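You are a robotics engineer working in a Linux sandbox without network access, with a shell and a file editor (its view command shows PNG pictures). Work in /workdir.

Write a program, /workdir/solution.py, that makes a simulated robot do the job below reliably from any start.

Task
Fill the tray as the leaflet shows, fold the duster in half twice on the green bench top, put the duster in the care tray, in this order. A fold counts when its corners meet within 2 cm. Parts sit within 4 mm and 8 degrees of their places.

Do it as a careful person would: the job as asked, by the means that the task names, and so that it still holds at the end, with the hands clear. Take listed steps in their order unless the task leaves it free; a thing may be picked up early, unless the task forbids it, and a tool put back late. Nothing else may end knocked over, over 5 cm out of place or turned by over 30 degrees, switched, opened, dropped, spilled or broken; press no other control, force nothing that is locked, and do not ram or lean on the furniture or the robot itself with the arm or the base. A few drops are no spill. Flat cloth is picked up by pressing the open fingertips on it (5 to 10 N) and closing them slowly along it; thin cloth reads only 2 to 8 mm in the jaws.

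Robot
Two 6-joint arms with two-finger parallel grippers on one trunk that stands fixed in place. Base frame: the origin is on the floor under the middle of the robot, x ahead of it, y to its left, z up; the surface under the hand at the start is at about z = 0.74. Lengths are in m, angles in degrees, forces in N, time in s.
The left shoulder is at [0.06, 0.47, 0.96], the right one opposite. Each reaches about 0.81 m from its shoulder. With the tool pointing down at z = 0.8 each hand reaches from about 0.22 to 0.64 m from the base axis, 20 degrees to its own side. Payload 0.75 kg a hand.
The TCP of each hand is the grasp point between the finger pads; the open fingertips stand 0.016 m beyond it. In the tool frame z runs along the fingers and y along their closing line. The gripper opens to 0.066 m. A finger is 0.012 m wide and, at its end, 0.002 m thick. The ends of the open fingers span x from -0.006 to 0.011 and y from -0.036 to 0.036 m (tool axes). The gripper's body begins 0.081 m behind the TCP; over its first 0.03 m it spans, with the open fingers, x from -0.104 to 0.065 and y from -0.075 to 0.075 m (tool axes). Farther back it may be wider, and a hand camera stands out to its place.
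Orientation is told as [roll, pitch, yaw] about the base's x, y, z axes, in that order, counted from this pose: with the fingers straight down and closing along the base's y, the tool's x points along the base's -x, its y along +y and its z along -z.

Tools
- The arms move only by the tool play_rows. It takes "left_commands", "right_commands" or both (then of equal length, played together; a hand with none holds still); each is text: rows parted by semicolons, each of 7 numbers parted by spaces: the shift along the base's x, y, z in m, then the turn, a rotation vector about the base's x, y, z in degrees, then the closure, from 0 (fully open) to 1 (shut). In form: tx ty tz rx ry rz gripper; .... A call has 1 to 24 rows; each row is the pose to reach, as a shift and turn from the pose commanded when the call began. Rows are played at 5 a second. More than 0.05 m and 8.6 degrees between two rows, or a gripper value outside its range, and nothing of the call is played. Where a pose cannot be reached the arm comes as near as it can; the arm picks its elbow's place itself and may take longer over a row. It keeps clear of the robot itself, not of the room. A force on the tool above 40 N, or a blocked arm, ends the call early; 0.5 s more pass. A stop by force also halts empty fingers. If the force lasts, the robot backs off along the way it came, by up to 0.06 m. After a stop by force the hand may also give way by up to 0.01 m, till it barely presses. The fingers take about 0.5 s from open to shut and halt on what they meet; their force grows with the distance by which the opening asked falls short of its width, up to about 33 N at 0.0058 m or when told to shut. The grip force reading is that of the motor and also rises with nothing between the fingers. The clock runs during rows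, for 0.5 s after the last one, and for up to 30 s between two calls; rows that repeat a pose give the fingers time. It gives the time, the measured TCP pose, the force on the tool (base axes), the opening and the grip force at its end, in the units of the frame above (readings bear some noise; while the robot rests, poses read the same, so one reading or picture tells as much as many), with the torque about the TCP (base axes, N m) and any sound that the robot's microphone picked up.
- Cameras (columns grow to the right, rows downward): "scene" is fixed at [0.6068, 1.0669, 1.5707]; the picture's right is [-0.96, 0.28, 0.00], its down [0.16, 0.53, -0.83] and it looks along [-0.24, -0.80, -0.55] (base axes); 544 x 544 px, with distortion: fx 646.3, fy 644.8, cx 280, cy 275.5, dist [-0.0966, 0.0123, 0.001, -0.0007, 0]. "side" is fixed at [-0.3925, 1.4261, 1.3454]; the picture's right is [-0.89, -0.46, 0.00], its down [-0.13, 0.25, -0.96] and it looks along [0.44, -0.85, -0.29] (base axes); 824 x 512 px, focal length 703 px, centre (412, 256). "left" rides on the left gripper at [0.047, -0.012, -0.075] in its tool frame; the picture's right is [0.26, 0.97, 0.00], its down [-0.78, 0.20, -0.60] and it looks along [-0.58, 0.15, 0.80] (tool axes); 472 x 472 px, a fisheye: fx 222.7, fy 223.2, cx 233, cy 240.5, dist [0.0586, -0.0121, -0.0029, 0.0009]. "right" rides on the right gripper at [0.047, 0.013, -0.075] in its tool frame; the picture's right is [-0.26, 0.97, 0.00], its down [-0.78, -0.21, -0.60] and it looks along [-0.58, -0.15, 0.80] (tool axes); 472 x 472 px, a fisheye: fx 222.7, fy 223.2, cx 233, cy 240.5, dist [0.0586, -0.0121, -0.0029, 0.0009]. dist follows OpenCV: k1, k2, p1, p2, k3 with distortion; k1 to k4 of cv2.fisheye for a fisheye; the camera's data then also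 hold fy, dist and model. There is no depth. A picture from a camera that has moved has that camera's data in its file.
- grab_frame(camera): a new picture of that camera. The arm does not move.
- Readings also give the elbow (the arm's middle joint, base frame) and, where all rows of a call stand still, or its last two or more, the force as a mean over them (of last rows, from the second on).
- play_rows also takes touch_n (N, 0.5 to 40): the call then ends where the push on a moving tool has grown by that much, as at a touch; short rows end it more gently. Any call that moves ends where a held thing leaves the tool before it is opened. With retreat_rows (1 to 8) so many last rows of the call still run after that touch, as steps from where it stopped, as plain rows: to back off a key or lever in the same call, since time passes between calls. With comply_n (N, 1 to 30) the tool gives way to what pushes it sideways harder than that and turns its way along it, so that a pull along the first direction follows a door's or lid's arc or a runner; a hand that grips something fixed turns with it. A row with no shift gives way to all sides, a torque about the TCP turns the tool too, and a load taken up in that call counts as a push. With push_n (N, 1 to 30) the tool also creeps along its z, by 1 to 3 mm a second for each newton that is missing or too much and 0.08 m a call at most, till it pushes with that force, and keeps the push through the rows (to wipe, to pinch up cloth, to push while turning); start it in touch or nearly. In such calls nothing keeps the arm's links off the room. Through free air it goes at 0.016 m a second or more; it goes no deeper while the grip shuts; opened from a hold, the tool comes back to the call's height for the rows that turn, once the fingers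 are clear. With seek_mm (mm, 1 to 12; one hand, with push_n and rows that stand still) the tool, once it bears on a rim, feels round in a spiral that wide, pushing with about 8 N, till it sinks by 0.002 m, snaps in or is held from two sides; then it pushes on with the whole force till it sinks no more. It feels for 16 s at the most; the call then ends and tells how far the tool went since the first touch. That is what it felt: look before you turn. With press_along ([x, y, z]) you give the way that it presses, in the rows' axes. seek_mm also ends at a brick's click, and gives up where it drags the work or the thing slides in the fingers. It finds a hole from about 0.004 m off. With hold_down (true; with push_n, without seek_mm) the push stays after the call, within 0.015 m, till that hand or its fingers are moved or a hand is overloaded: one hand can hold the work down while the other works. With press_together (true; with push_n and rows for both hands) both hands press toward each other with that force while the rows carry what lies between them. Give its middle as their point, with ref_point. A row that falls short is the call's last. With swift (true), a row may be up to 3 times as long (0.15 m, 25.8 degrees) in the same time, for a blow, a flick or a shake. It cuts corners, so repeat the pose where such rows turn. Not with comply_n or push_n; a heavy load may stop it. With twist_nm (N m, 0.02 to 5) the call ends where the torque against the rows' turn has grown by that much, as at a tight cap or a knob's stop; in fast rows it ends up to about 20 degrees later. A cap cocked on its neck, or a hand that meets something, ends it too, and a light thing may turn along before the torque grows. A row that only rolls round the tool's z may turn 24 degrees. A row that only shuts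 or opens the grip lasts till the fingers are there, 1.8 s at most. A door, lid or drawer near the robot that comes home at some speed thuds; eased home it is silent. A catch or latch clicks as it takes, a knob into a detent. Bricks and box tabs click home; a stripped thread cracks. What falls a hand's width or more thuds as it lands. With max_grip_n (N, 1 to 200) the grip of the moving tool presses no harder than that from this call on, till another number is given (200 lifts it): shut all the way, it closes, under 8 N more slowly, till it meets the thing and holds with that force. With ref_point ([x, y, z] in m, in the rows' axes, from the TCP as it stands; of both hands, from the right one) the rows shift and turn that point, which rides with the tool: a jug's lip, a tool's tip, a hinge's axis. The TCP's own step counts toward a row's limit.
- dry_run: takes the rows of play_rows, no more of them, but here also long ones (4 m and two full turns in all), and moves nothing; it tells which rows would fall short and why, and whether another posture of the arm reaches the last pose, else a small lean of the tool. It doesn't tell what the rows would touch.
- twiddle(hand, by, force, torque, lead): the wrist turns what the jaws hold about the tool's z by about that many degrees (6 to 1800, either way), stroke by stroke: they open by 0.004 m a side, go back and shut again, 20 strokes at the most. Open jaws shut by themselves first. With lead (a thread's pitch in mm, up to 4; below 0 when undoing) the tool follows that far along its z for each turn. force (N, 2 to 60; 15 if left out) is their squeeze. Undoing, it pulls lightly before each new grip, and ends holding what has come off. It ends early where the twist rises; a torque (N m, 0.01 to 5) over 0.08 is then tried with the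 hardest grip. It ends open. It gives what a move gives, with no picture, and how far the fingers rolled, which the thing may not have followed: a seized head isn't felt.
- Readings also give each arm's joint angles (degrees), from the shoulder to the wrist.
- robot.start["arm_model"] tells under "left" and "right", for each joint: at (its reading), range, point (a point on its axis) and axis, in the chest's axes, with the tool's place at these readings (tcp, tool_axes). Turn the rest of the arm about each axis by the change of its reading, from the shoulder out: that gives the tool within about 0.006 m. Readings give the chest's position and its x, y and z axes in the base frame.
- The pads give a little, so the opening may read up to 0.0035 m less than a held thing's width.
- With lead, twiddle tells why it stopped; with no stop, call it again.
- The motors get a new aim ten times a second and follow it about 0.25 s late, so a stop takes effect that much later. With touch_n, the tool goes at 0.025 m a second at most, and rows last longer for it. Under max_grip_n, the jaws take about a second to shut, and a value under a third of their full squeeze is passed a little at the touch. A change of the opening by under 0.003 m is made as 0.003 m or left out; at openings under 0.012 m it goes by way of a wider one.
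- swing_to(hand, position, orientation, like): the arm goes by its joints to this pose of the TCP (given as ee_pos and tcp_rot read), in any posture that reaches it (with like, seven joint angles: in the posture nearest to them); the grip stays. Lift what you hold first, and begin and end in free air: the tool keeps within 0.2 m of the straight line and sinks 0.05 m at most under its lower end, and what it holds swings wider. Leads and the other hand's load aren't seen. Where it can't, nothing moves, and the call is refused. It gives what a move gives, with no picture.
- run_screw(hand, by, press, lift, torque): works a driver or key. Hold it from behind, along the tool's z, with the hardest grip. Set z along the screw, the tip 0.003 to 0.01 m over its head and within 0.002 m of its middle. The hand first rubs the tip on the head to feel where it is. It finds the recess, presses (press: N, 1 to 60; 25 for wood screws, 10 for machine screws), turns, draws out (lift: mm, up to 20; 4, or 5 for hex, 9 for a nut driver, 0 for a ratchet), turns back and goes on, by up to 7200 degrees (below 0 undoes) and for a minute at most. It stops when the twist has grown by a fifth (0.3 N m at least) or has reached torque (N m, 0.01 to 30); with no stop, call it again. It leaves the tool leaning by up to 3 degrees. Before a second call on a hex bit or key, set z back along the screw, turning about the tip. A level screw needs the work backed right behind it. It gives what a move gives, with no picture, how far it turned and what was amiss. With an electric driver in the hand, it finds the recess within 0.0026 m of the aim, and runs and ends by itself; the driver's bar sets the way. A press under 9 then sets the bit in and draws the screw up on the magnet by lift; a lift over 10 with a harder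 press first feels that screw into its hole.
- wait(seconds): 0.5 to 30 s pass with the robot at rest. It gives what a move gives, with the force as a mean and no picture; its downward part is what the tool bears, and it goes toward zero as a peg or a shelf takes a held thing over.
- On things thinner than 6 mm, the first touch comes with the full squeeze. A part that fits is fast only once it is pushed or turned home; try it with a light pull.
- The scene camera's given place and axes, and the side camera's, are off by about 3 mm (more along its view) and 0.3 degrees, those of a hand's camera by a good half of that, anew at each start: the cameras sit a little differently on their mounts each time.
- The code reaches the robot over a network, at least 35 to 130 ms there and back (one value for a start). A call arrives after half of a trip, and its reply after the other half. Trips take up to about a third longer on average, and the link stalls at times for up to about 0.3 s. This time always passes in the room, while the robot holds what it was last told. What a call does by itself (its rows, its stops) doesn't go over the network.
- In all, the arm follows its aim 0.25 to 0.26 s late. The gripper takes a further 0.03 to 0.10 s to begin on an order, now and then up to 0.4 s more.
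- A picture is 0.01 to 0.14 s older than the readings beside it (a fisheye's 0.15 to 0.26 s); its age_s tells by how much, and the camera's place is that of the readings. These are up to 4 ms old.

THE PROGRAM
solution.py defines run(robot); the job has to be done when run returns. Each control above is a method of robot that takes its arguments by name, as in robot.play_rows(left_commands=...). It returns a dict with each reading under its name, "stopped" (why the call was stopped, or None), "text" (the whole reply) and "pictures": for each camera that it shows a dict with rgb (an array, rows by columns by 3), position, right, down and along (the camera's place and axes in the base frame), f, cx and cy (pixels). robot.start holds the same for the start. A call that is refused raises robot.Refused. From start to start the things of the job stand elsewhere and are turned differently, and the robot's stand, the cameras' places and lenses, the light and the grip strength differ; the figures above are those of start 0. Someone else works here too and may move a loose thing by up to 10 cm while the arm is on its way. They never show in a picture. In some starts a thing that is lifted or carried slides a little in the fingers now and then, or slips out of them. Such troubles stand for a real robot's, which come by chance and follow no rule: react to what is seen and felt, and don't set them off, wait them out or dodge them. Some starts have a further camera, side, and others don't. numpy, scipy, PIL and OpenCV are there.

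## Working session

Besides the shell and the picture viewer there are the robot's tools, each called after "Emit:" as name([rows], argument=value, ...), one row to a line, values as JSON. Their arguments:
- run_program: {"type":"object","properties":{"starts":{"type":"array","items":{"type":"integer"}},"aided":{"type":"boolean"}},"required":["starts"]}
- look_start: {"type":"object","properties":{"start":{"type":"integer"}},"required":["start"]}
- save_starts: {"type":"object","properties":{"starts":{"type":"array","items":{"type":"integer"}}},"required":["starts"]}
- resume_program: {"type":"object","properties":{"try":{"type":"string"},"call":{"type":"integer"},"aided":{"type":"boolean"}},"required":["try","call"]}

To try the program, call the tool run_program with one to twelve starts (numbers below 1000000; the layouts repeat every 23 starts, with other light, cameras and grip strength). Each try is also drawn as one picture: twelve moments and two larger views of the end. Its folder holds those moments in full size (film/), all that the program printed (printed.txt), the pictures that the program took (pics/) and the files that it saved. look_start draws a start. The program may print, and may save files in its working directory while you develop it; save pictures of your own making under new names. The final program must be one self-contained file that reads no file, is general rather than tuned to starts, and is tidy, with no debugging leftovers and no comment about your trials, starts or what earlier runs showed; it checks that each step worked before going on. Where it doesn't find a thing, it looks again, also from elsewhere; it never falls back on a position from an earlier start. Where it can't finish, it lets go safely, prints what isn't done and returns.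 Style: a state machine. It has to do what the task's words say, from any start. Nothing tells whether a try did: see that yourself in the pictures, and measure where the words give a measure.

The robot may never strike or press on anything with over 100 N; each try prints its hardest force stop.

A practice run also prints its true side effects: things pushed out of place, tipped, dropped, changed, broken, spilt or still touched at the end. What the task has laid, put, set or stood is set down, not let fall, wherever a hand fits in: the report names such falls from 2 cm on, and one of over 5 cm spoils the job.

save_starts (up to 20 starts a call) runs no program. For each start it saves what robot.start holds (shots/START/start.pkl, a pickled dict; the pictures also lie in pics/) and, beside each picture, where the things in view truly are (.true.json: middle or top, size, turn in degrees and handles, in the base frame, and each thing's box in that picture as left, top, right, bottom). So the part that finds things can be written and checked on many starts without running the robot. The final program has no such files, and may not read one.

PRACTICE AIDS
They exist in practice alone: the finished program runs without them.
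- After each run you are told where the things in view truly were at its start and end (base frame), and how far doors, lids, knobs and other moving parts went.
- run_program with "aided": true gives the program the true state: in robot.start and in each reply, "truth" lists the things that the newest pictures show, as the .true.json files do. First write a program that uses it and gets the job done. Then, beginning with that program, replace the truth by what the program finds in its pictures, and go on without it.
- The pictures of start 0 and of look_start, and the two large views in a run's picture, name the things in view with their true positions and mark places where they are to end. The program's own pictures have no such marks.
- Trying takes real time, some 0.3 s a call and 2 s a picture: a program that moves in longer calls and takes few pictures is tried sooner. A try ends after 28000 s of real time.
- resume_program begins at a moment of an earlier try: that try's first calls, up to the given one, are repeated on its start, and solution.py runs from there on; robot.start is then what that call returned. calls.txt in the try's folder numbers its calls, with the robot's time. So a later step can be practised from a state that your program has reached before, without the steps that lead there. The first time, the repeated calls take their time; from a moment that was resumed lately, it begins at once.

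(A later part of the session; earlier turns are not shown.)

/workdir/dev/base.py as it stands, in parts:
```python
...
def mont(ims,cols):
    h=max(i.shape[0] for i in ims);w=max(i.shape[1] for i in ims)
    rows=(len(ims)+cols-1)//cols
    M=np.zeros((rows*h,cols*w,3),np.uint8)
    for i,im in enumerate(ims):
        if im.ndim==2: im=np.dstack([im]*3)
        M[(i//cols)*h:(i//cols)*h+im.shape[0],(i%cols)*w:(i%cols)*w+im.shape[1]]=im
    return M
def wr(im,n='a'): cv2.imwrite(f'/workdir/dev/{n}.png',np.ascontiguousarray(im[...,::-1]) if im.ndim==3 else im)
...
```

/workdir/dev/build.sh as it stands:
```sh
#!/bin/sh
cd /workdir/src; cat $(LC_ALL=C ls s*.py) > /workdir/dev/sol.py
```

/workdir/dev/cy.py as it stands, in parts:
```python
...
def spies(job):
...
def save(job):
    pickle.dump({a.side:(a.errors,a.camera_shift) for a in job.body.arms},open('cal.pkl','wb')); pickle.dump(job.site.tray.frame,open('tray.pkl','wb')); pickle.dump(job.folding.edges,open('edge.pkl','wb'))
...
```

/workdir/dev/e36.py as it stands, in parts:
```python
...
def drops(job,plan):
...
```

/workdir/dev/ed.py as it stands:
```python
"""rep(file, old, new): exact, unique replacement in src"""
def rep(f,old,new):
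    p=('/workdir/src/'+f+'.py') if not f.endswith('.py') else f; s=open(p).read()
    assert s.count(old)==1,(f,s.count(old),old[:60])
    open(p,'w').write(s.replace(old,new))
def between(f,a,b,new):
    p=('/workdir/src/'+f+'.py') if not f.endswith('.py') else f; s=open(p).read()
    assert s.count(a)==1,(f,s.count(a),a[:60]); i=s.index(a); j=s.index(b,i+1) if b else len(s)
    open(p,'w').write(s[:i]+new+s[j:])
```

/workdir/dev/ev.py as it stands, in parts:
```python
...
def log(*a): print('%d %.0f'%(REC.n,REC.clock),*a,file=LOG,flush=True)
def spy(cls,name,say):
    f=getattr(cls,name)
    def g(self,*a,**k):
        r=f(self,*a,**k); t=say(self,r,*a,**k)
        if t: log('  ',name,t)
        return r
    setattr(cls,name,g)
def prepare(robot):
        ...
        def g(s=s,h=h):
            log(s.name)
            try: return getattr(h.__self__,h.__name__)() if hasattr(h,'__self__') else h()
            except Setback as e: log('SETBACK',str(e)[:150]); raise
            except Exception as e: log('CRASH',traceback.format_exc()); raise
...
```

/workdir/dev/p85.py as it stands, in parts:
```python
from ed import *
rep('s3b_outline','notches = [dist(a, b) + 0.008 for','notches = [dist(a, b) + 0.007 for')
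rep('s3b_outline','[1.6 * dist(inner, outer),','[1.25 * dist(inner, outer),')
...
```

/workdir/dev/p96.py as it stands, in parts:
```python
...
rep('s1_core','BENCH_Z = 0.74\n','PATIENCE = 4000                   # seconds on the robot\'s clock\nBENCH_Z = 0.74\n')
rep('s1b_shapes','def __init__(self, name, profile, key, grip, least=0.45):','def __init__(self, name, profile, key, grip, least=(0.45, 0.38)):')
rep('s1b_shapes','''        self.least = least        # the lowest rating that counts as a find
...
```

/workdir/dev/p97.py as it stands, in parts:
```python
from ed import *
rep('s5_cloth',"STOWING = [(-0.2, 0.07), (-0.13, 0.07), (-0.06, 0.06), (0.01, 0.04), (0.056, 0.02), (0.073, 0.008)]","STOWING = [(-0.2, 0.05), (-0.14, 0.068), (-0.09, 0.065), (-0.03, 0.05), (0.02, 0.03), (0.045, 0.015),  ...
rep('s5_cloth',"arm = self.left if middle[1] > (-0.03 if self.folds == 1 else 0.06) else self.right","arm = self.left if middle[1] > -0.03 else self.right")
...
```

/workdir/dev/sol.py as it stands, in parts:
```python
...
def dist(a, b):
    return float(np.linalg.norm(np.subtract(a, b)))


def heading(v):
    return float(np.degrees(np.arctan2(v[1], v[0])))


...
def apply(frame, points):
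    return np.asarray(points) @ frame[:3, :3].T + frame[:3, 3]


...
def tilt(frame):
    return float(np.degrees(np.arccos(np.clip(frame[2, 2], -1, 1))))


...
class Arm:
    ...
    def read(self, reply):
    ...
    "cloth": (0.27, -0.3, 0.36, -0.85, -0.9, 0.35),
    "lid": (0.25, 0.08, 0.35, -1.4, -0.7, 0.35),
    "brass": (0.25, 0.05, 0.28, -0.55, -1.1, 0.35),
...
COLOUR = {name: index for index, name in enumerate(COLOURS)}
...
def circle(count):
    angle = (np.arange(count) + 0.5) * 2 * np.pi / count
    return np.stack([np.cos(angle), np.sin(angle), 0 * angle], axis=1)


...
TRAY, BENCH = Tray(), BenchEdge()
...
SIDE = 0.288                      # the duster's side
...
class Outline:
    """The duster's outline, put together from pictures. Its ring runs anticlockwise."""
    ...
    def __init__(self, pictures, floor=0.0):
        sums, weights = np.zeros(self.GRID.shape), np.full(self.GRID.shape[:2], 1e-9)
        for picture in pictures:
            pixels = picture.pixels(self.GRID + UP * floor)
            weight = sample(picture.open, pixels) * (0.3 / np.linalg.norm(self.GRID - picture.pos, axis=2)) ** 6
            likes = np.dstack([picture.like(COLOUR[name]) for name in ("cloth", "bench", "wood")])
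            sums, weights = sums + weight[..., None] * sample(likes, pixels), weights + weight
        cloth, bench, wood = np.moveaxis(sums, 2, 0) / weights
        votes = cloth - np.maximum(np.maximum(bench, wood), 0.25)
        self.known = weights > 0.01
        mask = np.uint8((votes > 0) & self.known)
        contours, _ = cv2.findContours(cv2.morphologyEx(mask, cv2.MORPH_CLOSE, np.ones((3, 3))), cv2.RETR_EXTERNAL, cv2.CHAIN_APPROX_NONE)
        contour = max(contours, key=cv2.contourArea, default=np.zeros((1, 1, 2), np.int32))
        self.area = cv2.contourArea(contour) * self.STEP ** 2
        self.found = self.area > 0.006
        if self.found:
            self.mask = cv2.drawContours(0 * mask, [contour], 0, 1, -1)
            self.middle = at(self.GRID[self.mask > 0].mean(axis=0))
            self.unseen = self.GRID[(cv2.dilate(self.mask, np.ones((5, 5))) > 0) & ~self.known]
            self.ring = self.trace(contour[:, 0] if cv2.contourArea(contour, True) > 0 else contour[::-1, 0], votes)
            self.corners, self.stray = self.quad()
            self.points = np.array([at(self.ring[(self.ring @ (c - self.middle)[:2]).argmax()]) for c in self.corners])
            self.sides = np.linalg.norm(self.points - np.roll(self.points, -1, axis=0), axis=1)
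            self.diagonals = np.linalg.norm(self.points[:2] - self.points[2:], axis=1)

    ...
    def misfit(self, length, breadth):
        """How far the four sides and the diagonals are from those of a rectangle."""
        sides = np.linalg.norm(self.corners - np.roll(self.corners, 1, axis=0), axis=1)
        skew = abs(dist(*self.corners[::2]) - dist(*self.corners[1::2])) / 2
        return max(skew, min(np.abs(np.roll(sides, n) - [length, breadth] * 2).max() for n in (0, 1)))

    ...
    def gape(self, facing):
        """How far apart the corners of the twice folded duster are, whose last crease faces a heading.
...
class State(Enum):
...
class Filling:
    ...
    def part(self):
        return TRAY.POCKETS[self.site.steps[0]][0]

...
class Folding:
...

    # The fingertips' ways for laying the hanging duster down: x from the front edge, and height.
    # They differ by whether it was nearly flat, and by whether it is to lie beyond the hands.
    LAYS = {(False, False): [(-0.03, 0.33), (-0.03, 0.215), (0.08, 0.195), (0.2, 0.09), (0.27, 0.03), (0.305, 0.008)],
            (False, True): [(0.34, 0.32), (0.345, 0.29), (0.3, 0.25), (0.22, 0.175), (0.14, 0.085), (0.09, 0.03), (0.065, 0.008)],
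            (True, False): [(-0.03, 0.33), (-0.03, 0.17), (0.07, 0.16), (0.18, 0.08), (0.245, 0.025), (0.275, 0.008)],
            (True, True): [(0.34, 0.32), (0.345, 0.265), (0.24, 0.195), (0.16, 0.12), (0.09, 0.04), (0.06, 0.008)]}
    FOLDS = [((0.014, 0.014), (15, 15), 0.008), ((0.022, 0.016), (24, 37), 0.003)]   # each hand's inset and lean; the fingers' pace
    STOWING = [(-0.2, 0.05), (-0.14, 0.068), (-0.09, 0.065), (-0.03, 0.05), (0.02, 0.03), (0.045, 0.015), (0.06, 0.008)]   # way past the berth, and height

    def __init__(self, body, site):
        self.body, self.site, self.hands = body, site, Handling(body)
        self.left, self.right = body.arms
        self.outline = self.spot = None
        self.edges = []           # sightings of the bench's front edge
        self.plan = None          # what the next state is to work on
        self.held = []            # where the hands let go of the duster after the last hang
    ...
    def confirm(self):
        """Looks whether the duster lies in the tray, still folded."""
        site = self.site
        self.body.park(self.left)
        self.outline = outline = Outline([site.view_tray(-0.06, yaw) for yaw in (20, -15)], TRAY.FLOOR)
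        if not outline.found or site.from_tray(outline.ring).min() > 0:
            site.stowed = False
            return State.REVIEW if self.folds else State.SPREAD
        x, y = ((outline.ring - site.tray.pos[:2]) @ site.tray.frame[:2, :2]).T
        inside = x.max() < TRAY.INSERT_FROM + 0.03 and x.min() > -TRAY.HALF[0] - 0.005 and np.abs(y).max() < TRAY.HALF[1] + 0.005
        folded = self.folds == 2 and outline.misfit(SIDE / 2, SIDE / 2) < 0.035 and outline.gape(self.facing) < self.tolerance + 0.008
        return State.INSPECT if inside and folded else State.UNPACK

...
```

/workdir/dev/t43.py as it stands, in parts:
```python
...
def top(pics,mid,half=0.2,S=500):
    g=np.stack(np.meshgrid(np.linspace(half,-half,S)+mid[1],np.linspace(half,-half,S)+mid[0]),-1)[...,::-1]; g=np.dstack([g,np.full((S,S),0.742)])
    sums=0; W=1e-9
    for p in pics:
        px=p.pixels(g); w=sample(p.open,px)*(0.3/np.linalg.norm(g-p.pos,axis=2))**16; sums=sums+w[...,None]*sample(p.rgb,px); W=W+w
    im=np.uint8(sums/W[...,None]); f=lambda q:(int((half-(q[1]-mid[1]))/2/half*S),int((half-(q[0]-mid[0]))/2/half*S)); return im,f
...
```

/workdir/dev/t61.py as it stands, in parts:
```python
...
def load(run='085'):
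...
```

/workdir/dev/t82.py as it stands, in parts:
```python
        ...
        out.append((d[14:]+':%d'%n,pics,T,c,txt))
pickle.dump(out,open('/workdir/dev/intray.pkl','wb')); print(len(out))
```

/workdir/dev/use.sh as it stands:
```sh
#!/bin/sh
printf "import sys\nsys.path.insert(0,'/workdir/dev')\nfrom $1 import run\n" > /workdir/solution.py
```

View /workdir/dev/a.png

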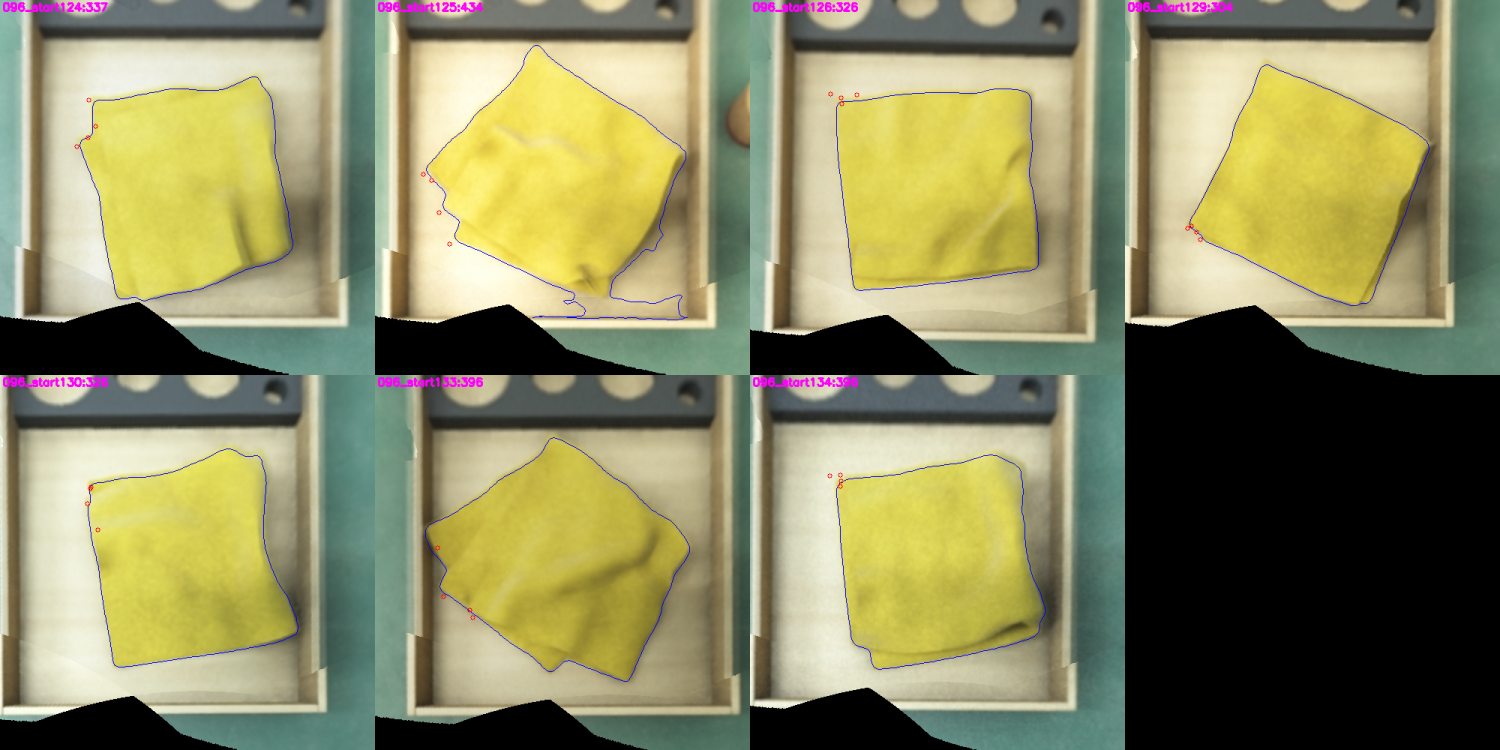

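```bash
cd /workdir/dev; cat > p98.py <<'E'
from ed import *
rep('s1b_shapes','''    "lid": (0.25''','''    "lit cloth": (0.31, -0.57, 0.37, -1.0, -0.7, 0.45),
    "lid": (0.25''')
rep('s3b_outline','''for name in ("cloth", "bench", "wood")])''','''for name in ("lit cloth" if floor else "cloth", "bench", "wood")])''')
E
python3 p98.py; sh build.sh; cat > t83.py <<'E'
from t43 import *
import sol
np.set_printoptions(precision=2,suppress=True,linewidth=200)
ims=[]
for name,pics,T,c,txt in pickle.load(open('intray.pkl','rb')):
    s=name; os_=[]
    for k in (COLOUR['cloth'],2):
        sol.COLOUR['lit cloth']=k
        o=Outline(pics,TRAY.FLOOR); os_.append(o)
        if not o.found: s+=' none'; continue
        x,y=((o.ring-T[:2,3])@T[:2,:2]).T
        crease=name[:3]=='096' and int(name.split('start')[1][:3])%4!=1
        s+=' | x %.0f %.0f y %.0f %.0f misfit %.0f gape %.0f'%(x.min()*1e3,x.max()*1e3,y.min()*1e3,y.max()*1e3,o.misfit(SIDE/2,SIDE/2)*1e3,o.gape(heading(c.mean(0)-o.middle)-135)*1e3)
    print(s,'true %.0f'%(max(dist(p,q) for p in c for q in c)*1e3))
    if not o.found: continue
    im,f=top(pics,o.middle,0.13)
    for o,col in zip(os_,((0,0,255),(255,0,0))): cv2.polylines(im,[np.array([f(q) for q in o.ring])],True,col,1)
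    for q in c: cv2.circle(im,f(q),3,(0,0,0),1)
    cv2.putText(im,name,(3,14),0,0.5,(255,0,255),2); ims.append(cv2.resize(im,(330,330),interpolation=cv2.INTER_AREA))
wr(mont(ims[-18:],6))
E
python3 t83.py
```

```text
085_start37:589 | x -113 78 y -89 100 misfit 27 gape 51 | x -112 73 y -87 98 misfit 22 gape 49 true 41
085_start38:595 | x -102 98 y -97 83 misfit 35 gape 60 | x -102 96 y -97 82 misfit 32 gape 60 true 45
085_start40:597 | x -114 64 y -90 83 misfit 28 gape 37 | x -112 61 y -88 82 misfit 23 gape 37 true 37
085_start42:579 | x -114 101 y -92 98 misfit 58 gape 36 | x -113 99 y -91 96 misfit 52 gape 34 true 96
085_start44:578 | x -106 78 y -94 98 misfit 24 gape 49 | x -105 75 y -93 97 misfit 23 gape 49 true 41
085_start46:594 | x -106 97 y -93 93 misfit 38 gape 63 | x -104 93 y -92 92 misfit 35 gape 62 true 53
085_start47:593 | x -114 74 y -91 95 misfit 23 gape 52 | x -113 68 y -90 94 misfit 20 gape 52 true 53
094_start103:958 | x -108 82 y -90 92 misfit 16 gape 15 | x -106 81 y -89 90 misfit 13 gape 11 true 22
094_start104:1210 | x -107 83 y -93 91 misfit 14 gape 15 | x -105 80 y -91 90 misfit 11 gape 13 true 17
094_start104:1228 | x -106 80 y -87 87 misfit 7 gape 34 | x -105 77 y -86 86 misfit 5 gape 35 true 34
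094_start105:902 | x -107 103 y -99 77 misfit 17 gape 12 | x -106 98 y -98 76 misfit 16 gape 29 true 21
094_start106:526 | x -106 81 y -93 76 misfit 18 gape 18 | x -104 79 y -91 75 misfit 13 gape 12 true 7
094_start106:1147 | x -110 80 y -92 70 misfit 31 gape 13 | x -109 76 y -91 69 misfit 28 gape 7 true 20
094_start108:919 | x -104 98 y -90 103 misfit 26 gape 22 | x -103 95 y -88 101 misfit 27 gape 22 true 19
094_start108:938 | x -99 106 y -94 91 misfit 21 gape 21 | x -98 103 y -92 90 misfit 23 gape 21 true 19
094_start111:812 | x -110 45 y -101 55 misfit 13 gape 14 | x -109 43 y -100 54 misfit 11 gape 12 true 23
096_start124:337 | x -135 44 y -91 80 misfit 24 gape 45 | x -134 42 y -87 79 misfit 21 gape 45 true 39
096_start125:434 | x -148 71 y -112 97 misfit 87 gape 78 | x -131 65 y -108 95 misfit 39 gape 75 true 60
096_start126:326 | x -116 47 y -87 77 misfit 14 gape 13 | x -115 45 y -85 75 misfit 9 gape 9 true 21
096_start129:304 | x -139 54 y -113 78 misfit 13 gape 15 | x -138 51 y -111 77 misfit 11 gape 13 true 16
096_start130:326 | x -118 56 y -111 56 misfit 13 gape 23 | x -117 55 y -109 54 misfit 12 gape 27 true 35
096_start133:396 | x -128 67 y -94 117 misfit 73 gape 48 | x -127 65 y -93 117 misfit 71 gape 50 true 63
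096_start134:396 | x -122 50 y -109 59 misfit 11 gape 13 | x -122 47 y -105 58 misfit 9 gape 11 true 11
```

View /workdir/dev/a.png

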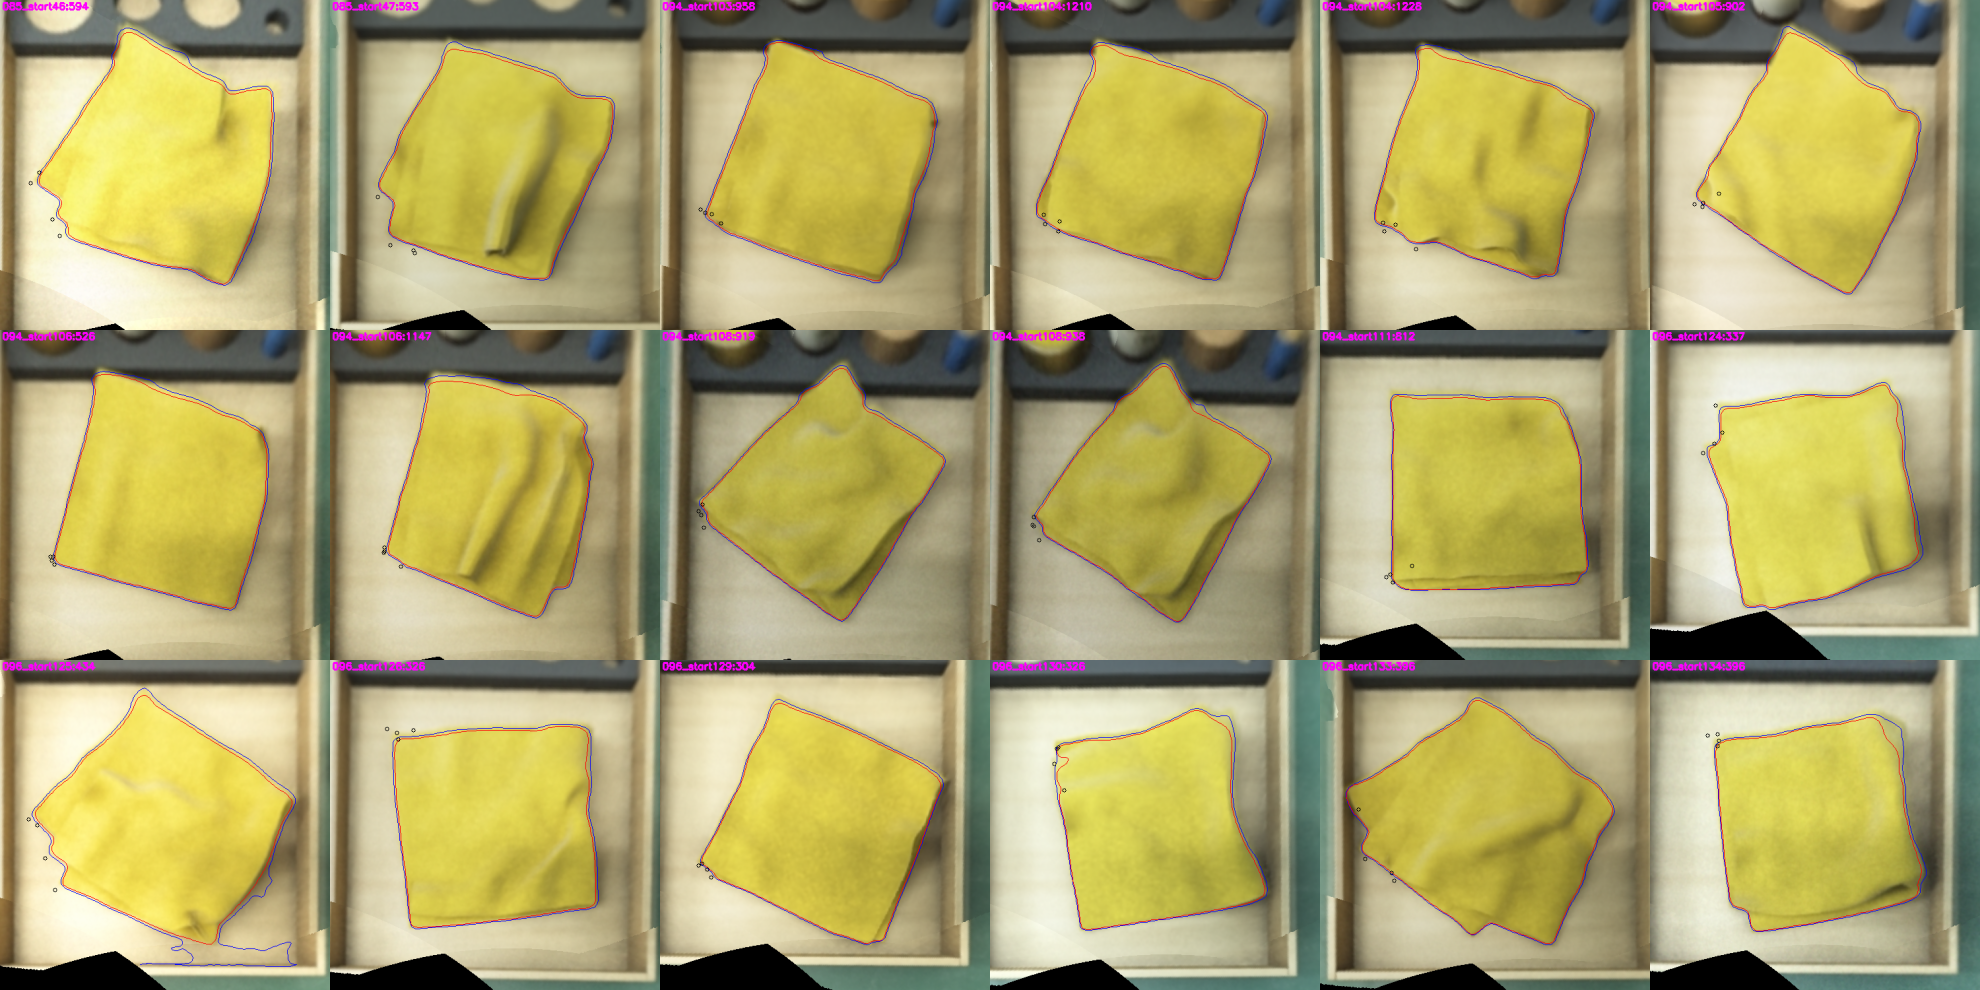

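```bash
cd /workdir/dev; cat > p99.py <<'E'
from ed import *
rep('s1b_shapes','"lit cloth": (0.31, -0.57,','"lit cloth": (0.31, -0.52,')
rep('s5_cloth','(0.02, 0.03), (0.045, 0.015), (0.06, 0.008)]','(0.015, 0.03), (0.038, 0.015), (0.052, 0.008)]')
rep('s5_cloth','< self.tolerance + 0.008','< self.tolerance + 0.005')
E
python3 p99.py; sh build.sh; cd ..; grep -lE "left the tool|slipped out of the fingers|not found|RETRIEVE" runs/0[3-9]*/log.txt | while read f; do echo "$f $(grep -cE 'left the tool' $f) $(grep -c ' RETRIEVE$' $f) $(grep -c ' SEARCH$' $f)"; done | awk '$3>0||$4>0'; sed -n 1,30p src/s1_core.py; cat dev/ev.py | cut -c1-200
```

```text
runs/084_start25/log.txt 3 1 1
runs/084_start27/log.txt 6 3 4
runs/084_start29/log.txt 0 12 12
runs/084_start31/log.txt 0 0 11
runs/084_start33/log.txt 0 2 4
runs/084_start35/log.txt 0 19 19
runs/094_start100/log.txt 2 192 193
runs/094_start103/log.txt 5 2 9
runs/094_start109/log.txt 3 34 39
import re
from copy import copy
from enum import Enum, auto

import cv2
import numpy as np
from scipy.spatial.transform import Rotation

PATIENCE = 4000                   # seconds on the robot's clock
BENCH_Z = 0.74
FULL_OPEN = 0.066
TIP = 0.016                       # the fingertips stand this far beyond the TCP
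UP = np.array([0.0, 0.0, 1.0])
FINGERS_DOWN = np.diag([-1.0, 1.0, -1.0])


class Setback(Exception):
    """A step did not work; the state machine decides what comes next."""


# ---------------------------------------------------------------- geometry

def unit(v):
    v = np.asarray(v, float)
    return v / (np.linalg.norm(v, axis=-1, keepdims=True) + 1e-12)


def dist(a, b):
    return float(np.linalg.norm(np.subtract(a, b)))

"""runs the real program, with a log (log.txt) of states and stops"""
import sol, traceback
from sol import *
from harness import *
np.set_printoptions(precision=1,suppress=True,linewidth=200)
K=np.r_[[1e3]*3,1,1,1]
LOG=None
def log(*a): print('%d %.0f'%(REC.n,REC.clock),*a,file=LOG,flush=True)
def spy(cls,name,say):
    f=getattr(cls,name)
    def g(self,*a,**k):
        r=f(self,*a,**k); t=say(self,r,*a,**k)
        if t: log('  ',name,t)
        return r
    setattr(cls,name,g)
def prepare(robot):
    global LOG,REC
    LOG=open('log.txt','w'); REC=Rec(robot); job=Job(REC)
    def hook(n,k,r):
        if r.get('stopped'): log('     stop',r['stopped'][:110])
        if 'seek_mm' in k: log('     seek',[v for q,v in r.items() if 'went' in q])
    REC.hook=hook
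    job.handlers0=dict(job.handlers)
    for s,h in list(job.handlers.items()):
        def g(s=s,h=h):
            log(s.name)
            try: return getattr(h.__self__,h.__name__)() if hasattr(h,'__self__') else h()
            except Setback as e: log('SETBACK',str(e)[:150]); raise
            except Exception as e: log('CRASH',traceback.format_exc()); raise
        g.__self__=h.__self__; job.handlers[s]=g
    spy(Body,'come_down',lambda s,r,arm,T,**k:str(offset(T,arm.pose)*K))
    spy(Site,'see_load',lambda s,r,p:str(offset(tool([0,0,0]),inverse(s.load.frame))*K))
    spy(Filling,'choose',lambda s,r:r is State.PICK and '%s %s %s yaw %.0f lean %.0f %s'%(s.part.name,s.arm.side,s.mark.pos[:2]*1000,heading(s.grasp[:3,1])-90,180-tilt(s.grasp),s.direct))
    spy(Filling,'survey',lambda s,r:' '.join('%s%s%.2f'%(m.shape.name[:2],m.pos[:2]*1000,m.quality) for m in s.site.parts+[s.site.tray]))
    def rel(s,r,width):
        return None
    f0=Body.shift
    def shift(self,steps,**o):
        r=f0(self,steps,**o); st=job.site
        if 'touch_n' in o and st.load and st.tray_seen is not None: log('   in pocket',apply(inverse(st.tray_seen@TRAY.seat(st.steps[0])),st.load.pose[:3,3])*1000)
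        return r
    Body.shift=shift
    spy(Filling,'is_seated',lambda s,r,*a:str(r))
    return job
def run(robot):
    job=prepare(robot); job.run(); log('END',job.site.filled,time.process_time())
```

```bash
cd /workdir/dev; grep -il "drop\|N%2" e3*.py e4*.py; cat e44.py | cut -c1-220; grep -v "^ *[0-9]* *[0-9]*    " ../runs/084_start29/log.txt | cut -c1-150 | head -40; cat harness.py | cut -c1-200
```

```text
e36.py
e45.py
e46.py
from e40 import *
def comb(job,passes):
    f=job.folding; b=job.body; h=f.hands; c,p=blunt(f); m=f.outline.middle; out=unit(c-m)
    arm=b.left if c[1]>m[1] else b.right; other=b.other(arm); pin=m-0.04*out
    f.take({other:f.level(other,pin,heading(out)+90,12)},0.04); b.shift({other:[-0.02*UP,-0.02*UP-0.01*out]})
    for push,aside,opening in passes:
        dus('before',job,'scene'); t=at(corners()[1]); out=unit((t-fingertips(other))*[1,1,0]); s=t-0.04*out+aside*np.cross(UP,out)
        hand=f.leaning(arm,s,arm.azimuth(s)+np.clip(wrap(heading(out)-arm.azimuth(s),180),-30,30))
        b.move({arm:[raised(arm.pose,0.1),(shifted(hand,UP*0.06),opening),shifted(hand,UP*0.015)]},rest=1)
        b.shift({arm:[(hand[:3,3]-arm.pos)*q for q in (0.5,1)]}); h.bear([arm],push,5); log('tips',fingertips(arm)*1e3,'aim',s*1e3,arm.joints.round())
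        for _ in range(2):
            log(b.shift({arm:np.outer(np.r_[np.linspace(0,1,10)[1:],1],out*0.065)},push_n=push,press_along=DOWN),'tips',fingertips(arm)*1e3,arm.force,other.force,other.width); dus('wiping',job,'scene')
        h.lift([arm],0.06); b.picture(arm); log('closeup'); ideal('pass',job)
    h.release([other]); relook(job,'combed')
def run(robot):
    job=start(robot,here()); f=job.folding; relook(job,'first')
    def flip2():
        f.edges=[x+0.07 for x in f.edges]; flip(job)
    P=[(8,0,0.004),(14,0.008,0.004),(14,-0.008,0.016)]
    for step in [lambda:comb(job,P),flip2,lambda:comb(job,P)]:
        try: step()
        except (Setback,TypeError) as e: log('failed',e); f.recover(); relook(job,'after')
        if free(job): log('FREE'); break
0 0 SURVEY
28 41 CHOOSE
30 43 PICK
41 58 RELAY
49 71 CHOOSE
51 74 PICK
63 94 INSERT
73 112 CHECK
75 114 CHOOSE
77 117 PICK
87 130 RELAY
87 130 DROP (1, 'bench', 0.5)
89 139 SETBACK the oil bottle slipped out of the fingers
89 139 REGROUP
92 142 CHOOSE
92 142 SEARCH
93 142 RETRIEVE
97 147 CHOOSE
97 147 SEARCH
106 161 RETRIEVE
114 179 CHOOSE
114 179 SEARCH
123 192 RETRIEVE
135 213 CHOOSE
135 213 SEARCH
155 248 RETRIEVE
160 258 CHOOSE
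160 258 SEARCH
167 268 RETRIEVE
171 273 CHOOSE
171 273 SEARCH
182 291 RETRIEVE
186 296 CHOOSE
186 296 SEARCH
193 306 RETRIEVE
197 312 CHOOSE
197 312 SEARCH
208 330 RETRIEVE
212 334 CHOOSE
212 334 SEARCH
import pickle, numpy as np, time, glob
class Rec:
    """wraps the robot, records all calls"""
    def __init__(s,robot):
        s._r=robot; s.start=robot.start; s.Refused=robot.Refused; s.truth=robot.start.get('truth'); s.f=open('calls.pkl','wb'); s.n=0; s.clock=robot.start.get('clock',0)
        pickle.dump(robot.start,s.f); s.hook=None
    def __getattr__(s,name):
        def f(**kw):
            r=getattr(s._r,name)(**kw); s.n+=1; s.last=r; s.clock=r.get('clock',s.clock)
            if r.get('truth') is not None: s.truth=r['truth']
            pickle.dump((name,kw,r),s.f); s.f.flush()
            if s.hook: s.hook(name,kw,r)
            return r
        return f
    def thing(s,n): return [t for t in s.truth if t['name']==n]
def calls(run):
    f=open(glob.glob(f'/workdir/runs/{run}/calls.pkl')[0],'rb'); st=pickle.load(f); L=[]
    try:
        while True: L.append(pickle.load(f))
    except EOFError: pass
    return st,L
```

```bash
cd /workdir/dev; cat e36.py | cut -c1-240
```

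```text
"""the whole job with a log; on odd starts parts are dropped on purpose"""
from cy import *
N=int(os.path.basename(os.getcwd()).split('start')[1])
def drops(job,plan):
    c0=Filling.carry; count={}
    def carry(s,frames,**o):
        load=s.site.load; step=s.site.steps[0]; near=s.site.from_tray(frames[-1][None,:2,3])[0]<0
        for d in plan:
            if d[0]==step and (d[1]=='tray')==near and dist(frames[-1][:2,3],load.pose[:2,3])>0.04:
                plan.remove(d); log('DROP',d)
                a=load.arm; end=load.hand_for(frames[-1]); start=load.hand_for(frames[0]) if len(frames)>1 else a.pose
                mid=nudged(start,offset(start,end)*d[2]); w=load.width+0.012
                s.body.move({a:[start,mid,(nudged(mid,offset(start,end)*0.02),w),(end,w),(end,0)]},step=0.03,rest=3)
                break
        return c0(s,frames,**o)
    Filling.carry=carry
def run(robot):
    job=prepare(robot); spies(job)
    spy(Site,'find_fallen',lambda s,r,p,part:r is not None and '%s heading %.0f tilt %.0f'%(apply(r,UP*part.height/2)*1e3,heading(r[:3,2]),tilt(r)))
    spy(Filling,'seize',lambda s,r,g,f,w,c:'%s yaw %.0f lean %.0f width %.1f'%(s.arm.side,heading(g[:3,1])-90,180-tilt(g),s.arm.width*1e3))
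    spy(Filling,'free_spot',lambda s,r:'%s tilt %.0f'%(r[:3,3]*1e3,tilt(r)))
    spy(Filling,'inspect',lambda s,r:save(job))
    plans={1:[(3,'bench',0.5)],3:[(3,'tray',0.9),(4,'bench',0.3)],5:[(1,'bench',0.5)],7:[(1,'tray',0.8),(4,'tray',0.7)],9:[(0,'tray',0.8),(2,'tray',0.9),(4,'bench',0.6)],11:[(3,'bench',0.2),(4,'tray',0.95)]}
    drops(job,plans.get(N%12,[]))
    Job.PATIENCE=float(open('/workdir/dev/patience').read()); job.run(); log('END',job.site.filled,time.process_time())
```

```bash
cd /workdir/dev; cat > e48.py <<'E'
"""the tray alone; on some starts parts are dropped on purpose"""
from cy import *
from e36 import drops,N
def run(robot):
    t0=time.monotonic(); job=prepare(robot); spies(job)
    spy(Site,'find_fallen',lambda s,r,p,part,*g:r is not None and '%s heading %.0f tilt %.0f'%(apply(r,UP*part.height/2)*1e3,heading(r[:3,2]),tilt(r)))
    spy(Filling,'seize',lambda s,r,g,f,w,c:'%s yaw %.0f lean %.0f width %.1f'%(s.arm.side,heading(g[:3,1])-90,180-tilt(g),s.arm.width*1e3))
    spy(Filling,'free_spot',lambda s,r:'%s tilt %.0f'%(r[:3,3]*1e3,tilt(r)))
    spy(Filling,'choose',lambda s,r:save(job))
    plans={136:[(3,'bench',0.5)],137:[(3,'tray',0.9),(4,'bench',0.3)],138:[(1,'bench',0.5)],139:[(1,'tray',0.8),(4,'tray',0.7)],140:[(0,'tray',0.8),(2,'tray',0.9)],141:[(3,'bench',0.2),(4,'tray',0.95)],142:[(0,'bench',0.5),(1,'bench',0.8),(2,'bench',0.5)]}
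    drops(job,plans.get(N,[]))
    job.handlers[State.SPREAD]=lambda:State.DONE
    sol.PATIENCE=760; job.run(); log('END',job.site.filled,'cpu',time.process_time(),'real',time.monotonic()-t0)
E
python3 -c "import ast;ast.parse(open('e48.py').read())"; grep -n "def save" -A5 cy.py cx.py; grep -n "import" cy.py cx.py; sh use.sh e48
```

```text
cy.py:42:def save(job):
cy.py-43-    pickle.dump({a.side:(a.errors,a.camera_shift) for a in job.body.arms},open('cal.pkl','wb')); pickle.dump(job.site.tray.frame,open('tray.pkl','wb')); pickle.dump(job.folding.edges,open('edge.pkl','wb'))
cy.py-44-def run(robot):
cy.py-45-    job=prepare(robot); spies(job); state=go(job,State.SURVEY,50,[State.SPREAD]); save(job); log('FILLED',job.site.filled)
cy.py-46-    if state is State.SPREAD:
cy.py-47-        state=go(job,state,30,[State.STOW,State.PEEL])
cy.py:2:from cx import *
cy.py:3:import pickle,os
cx.py:2:import ev, traceback
cx.py:3:from ev import *
cx.py:4:from data import NAME
```

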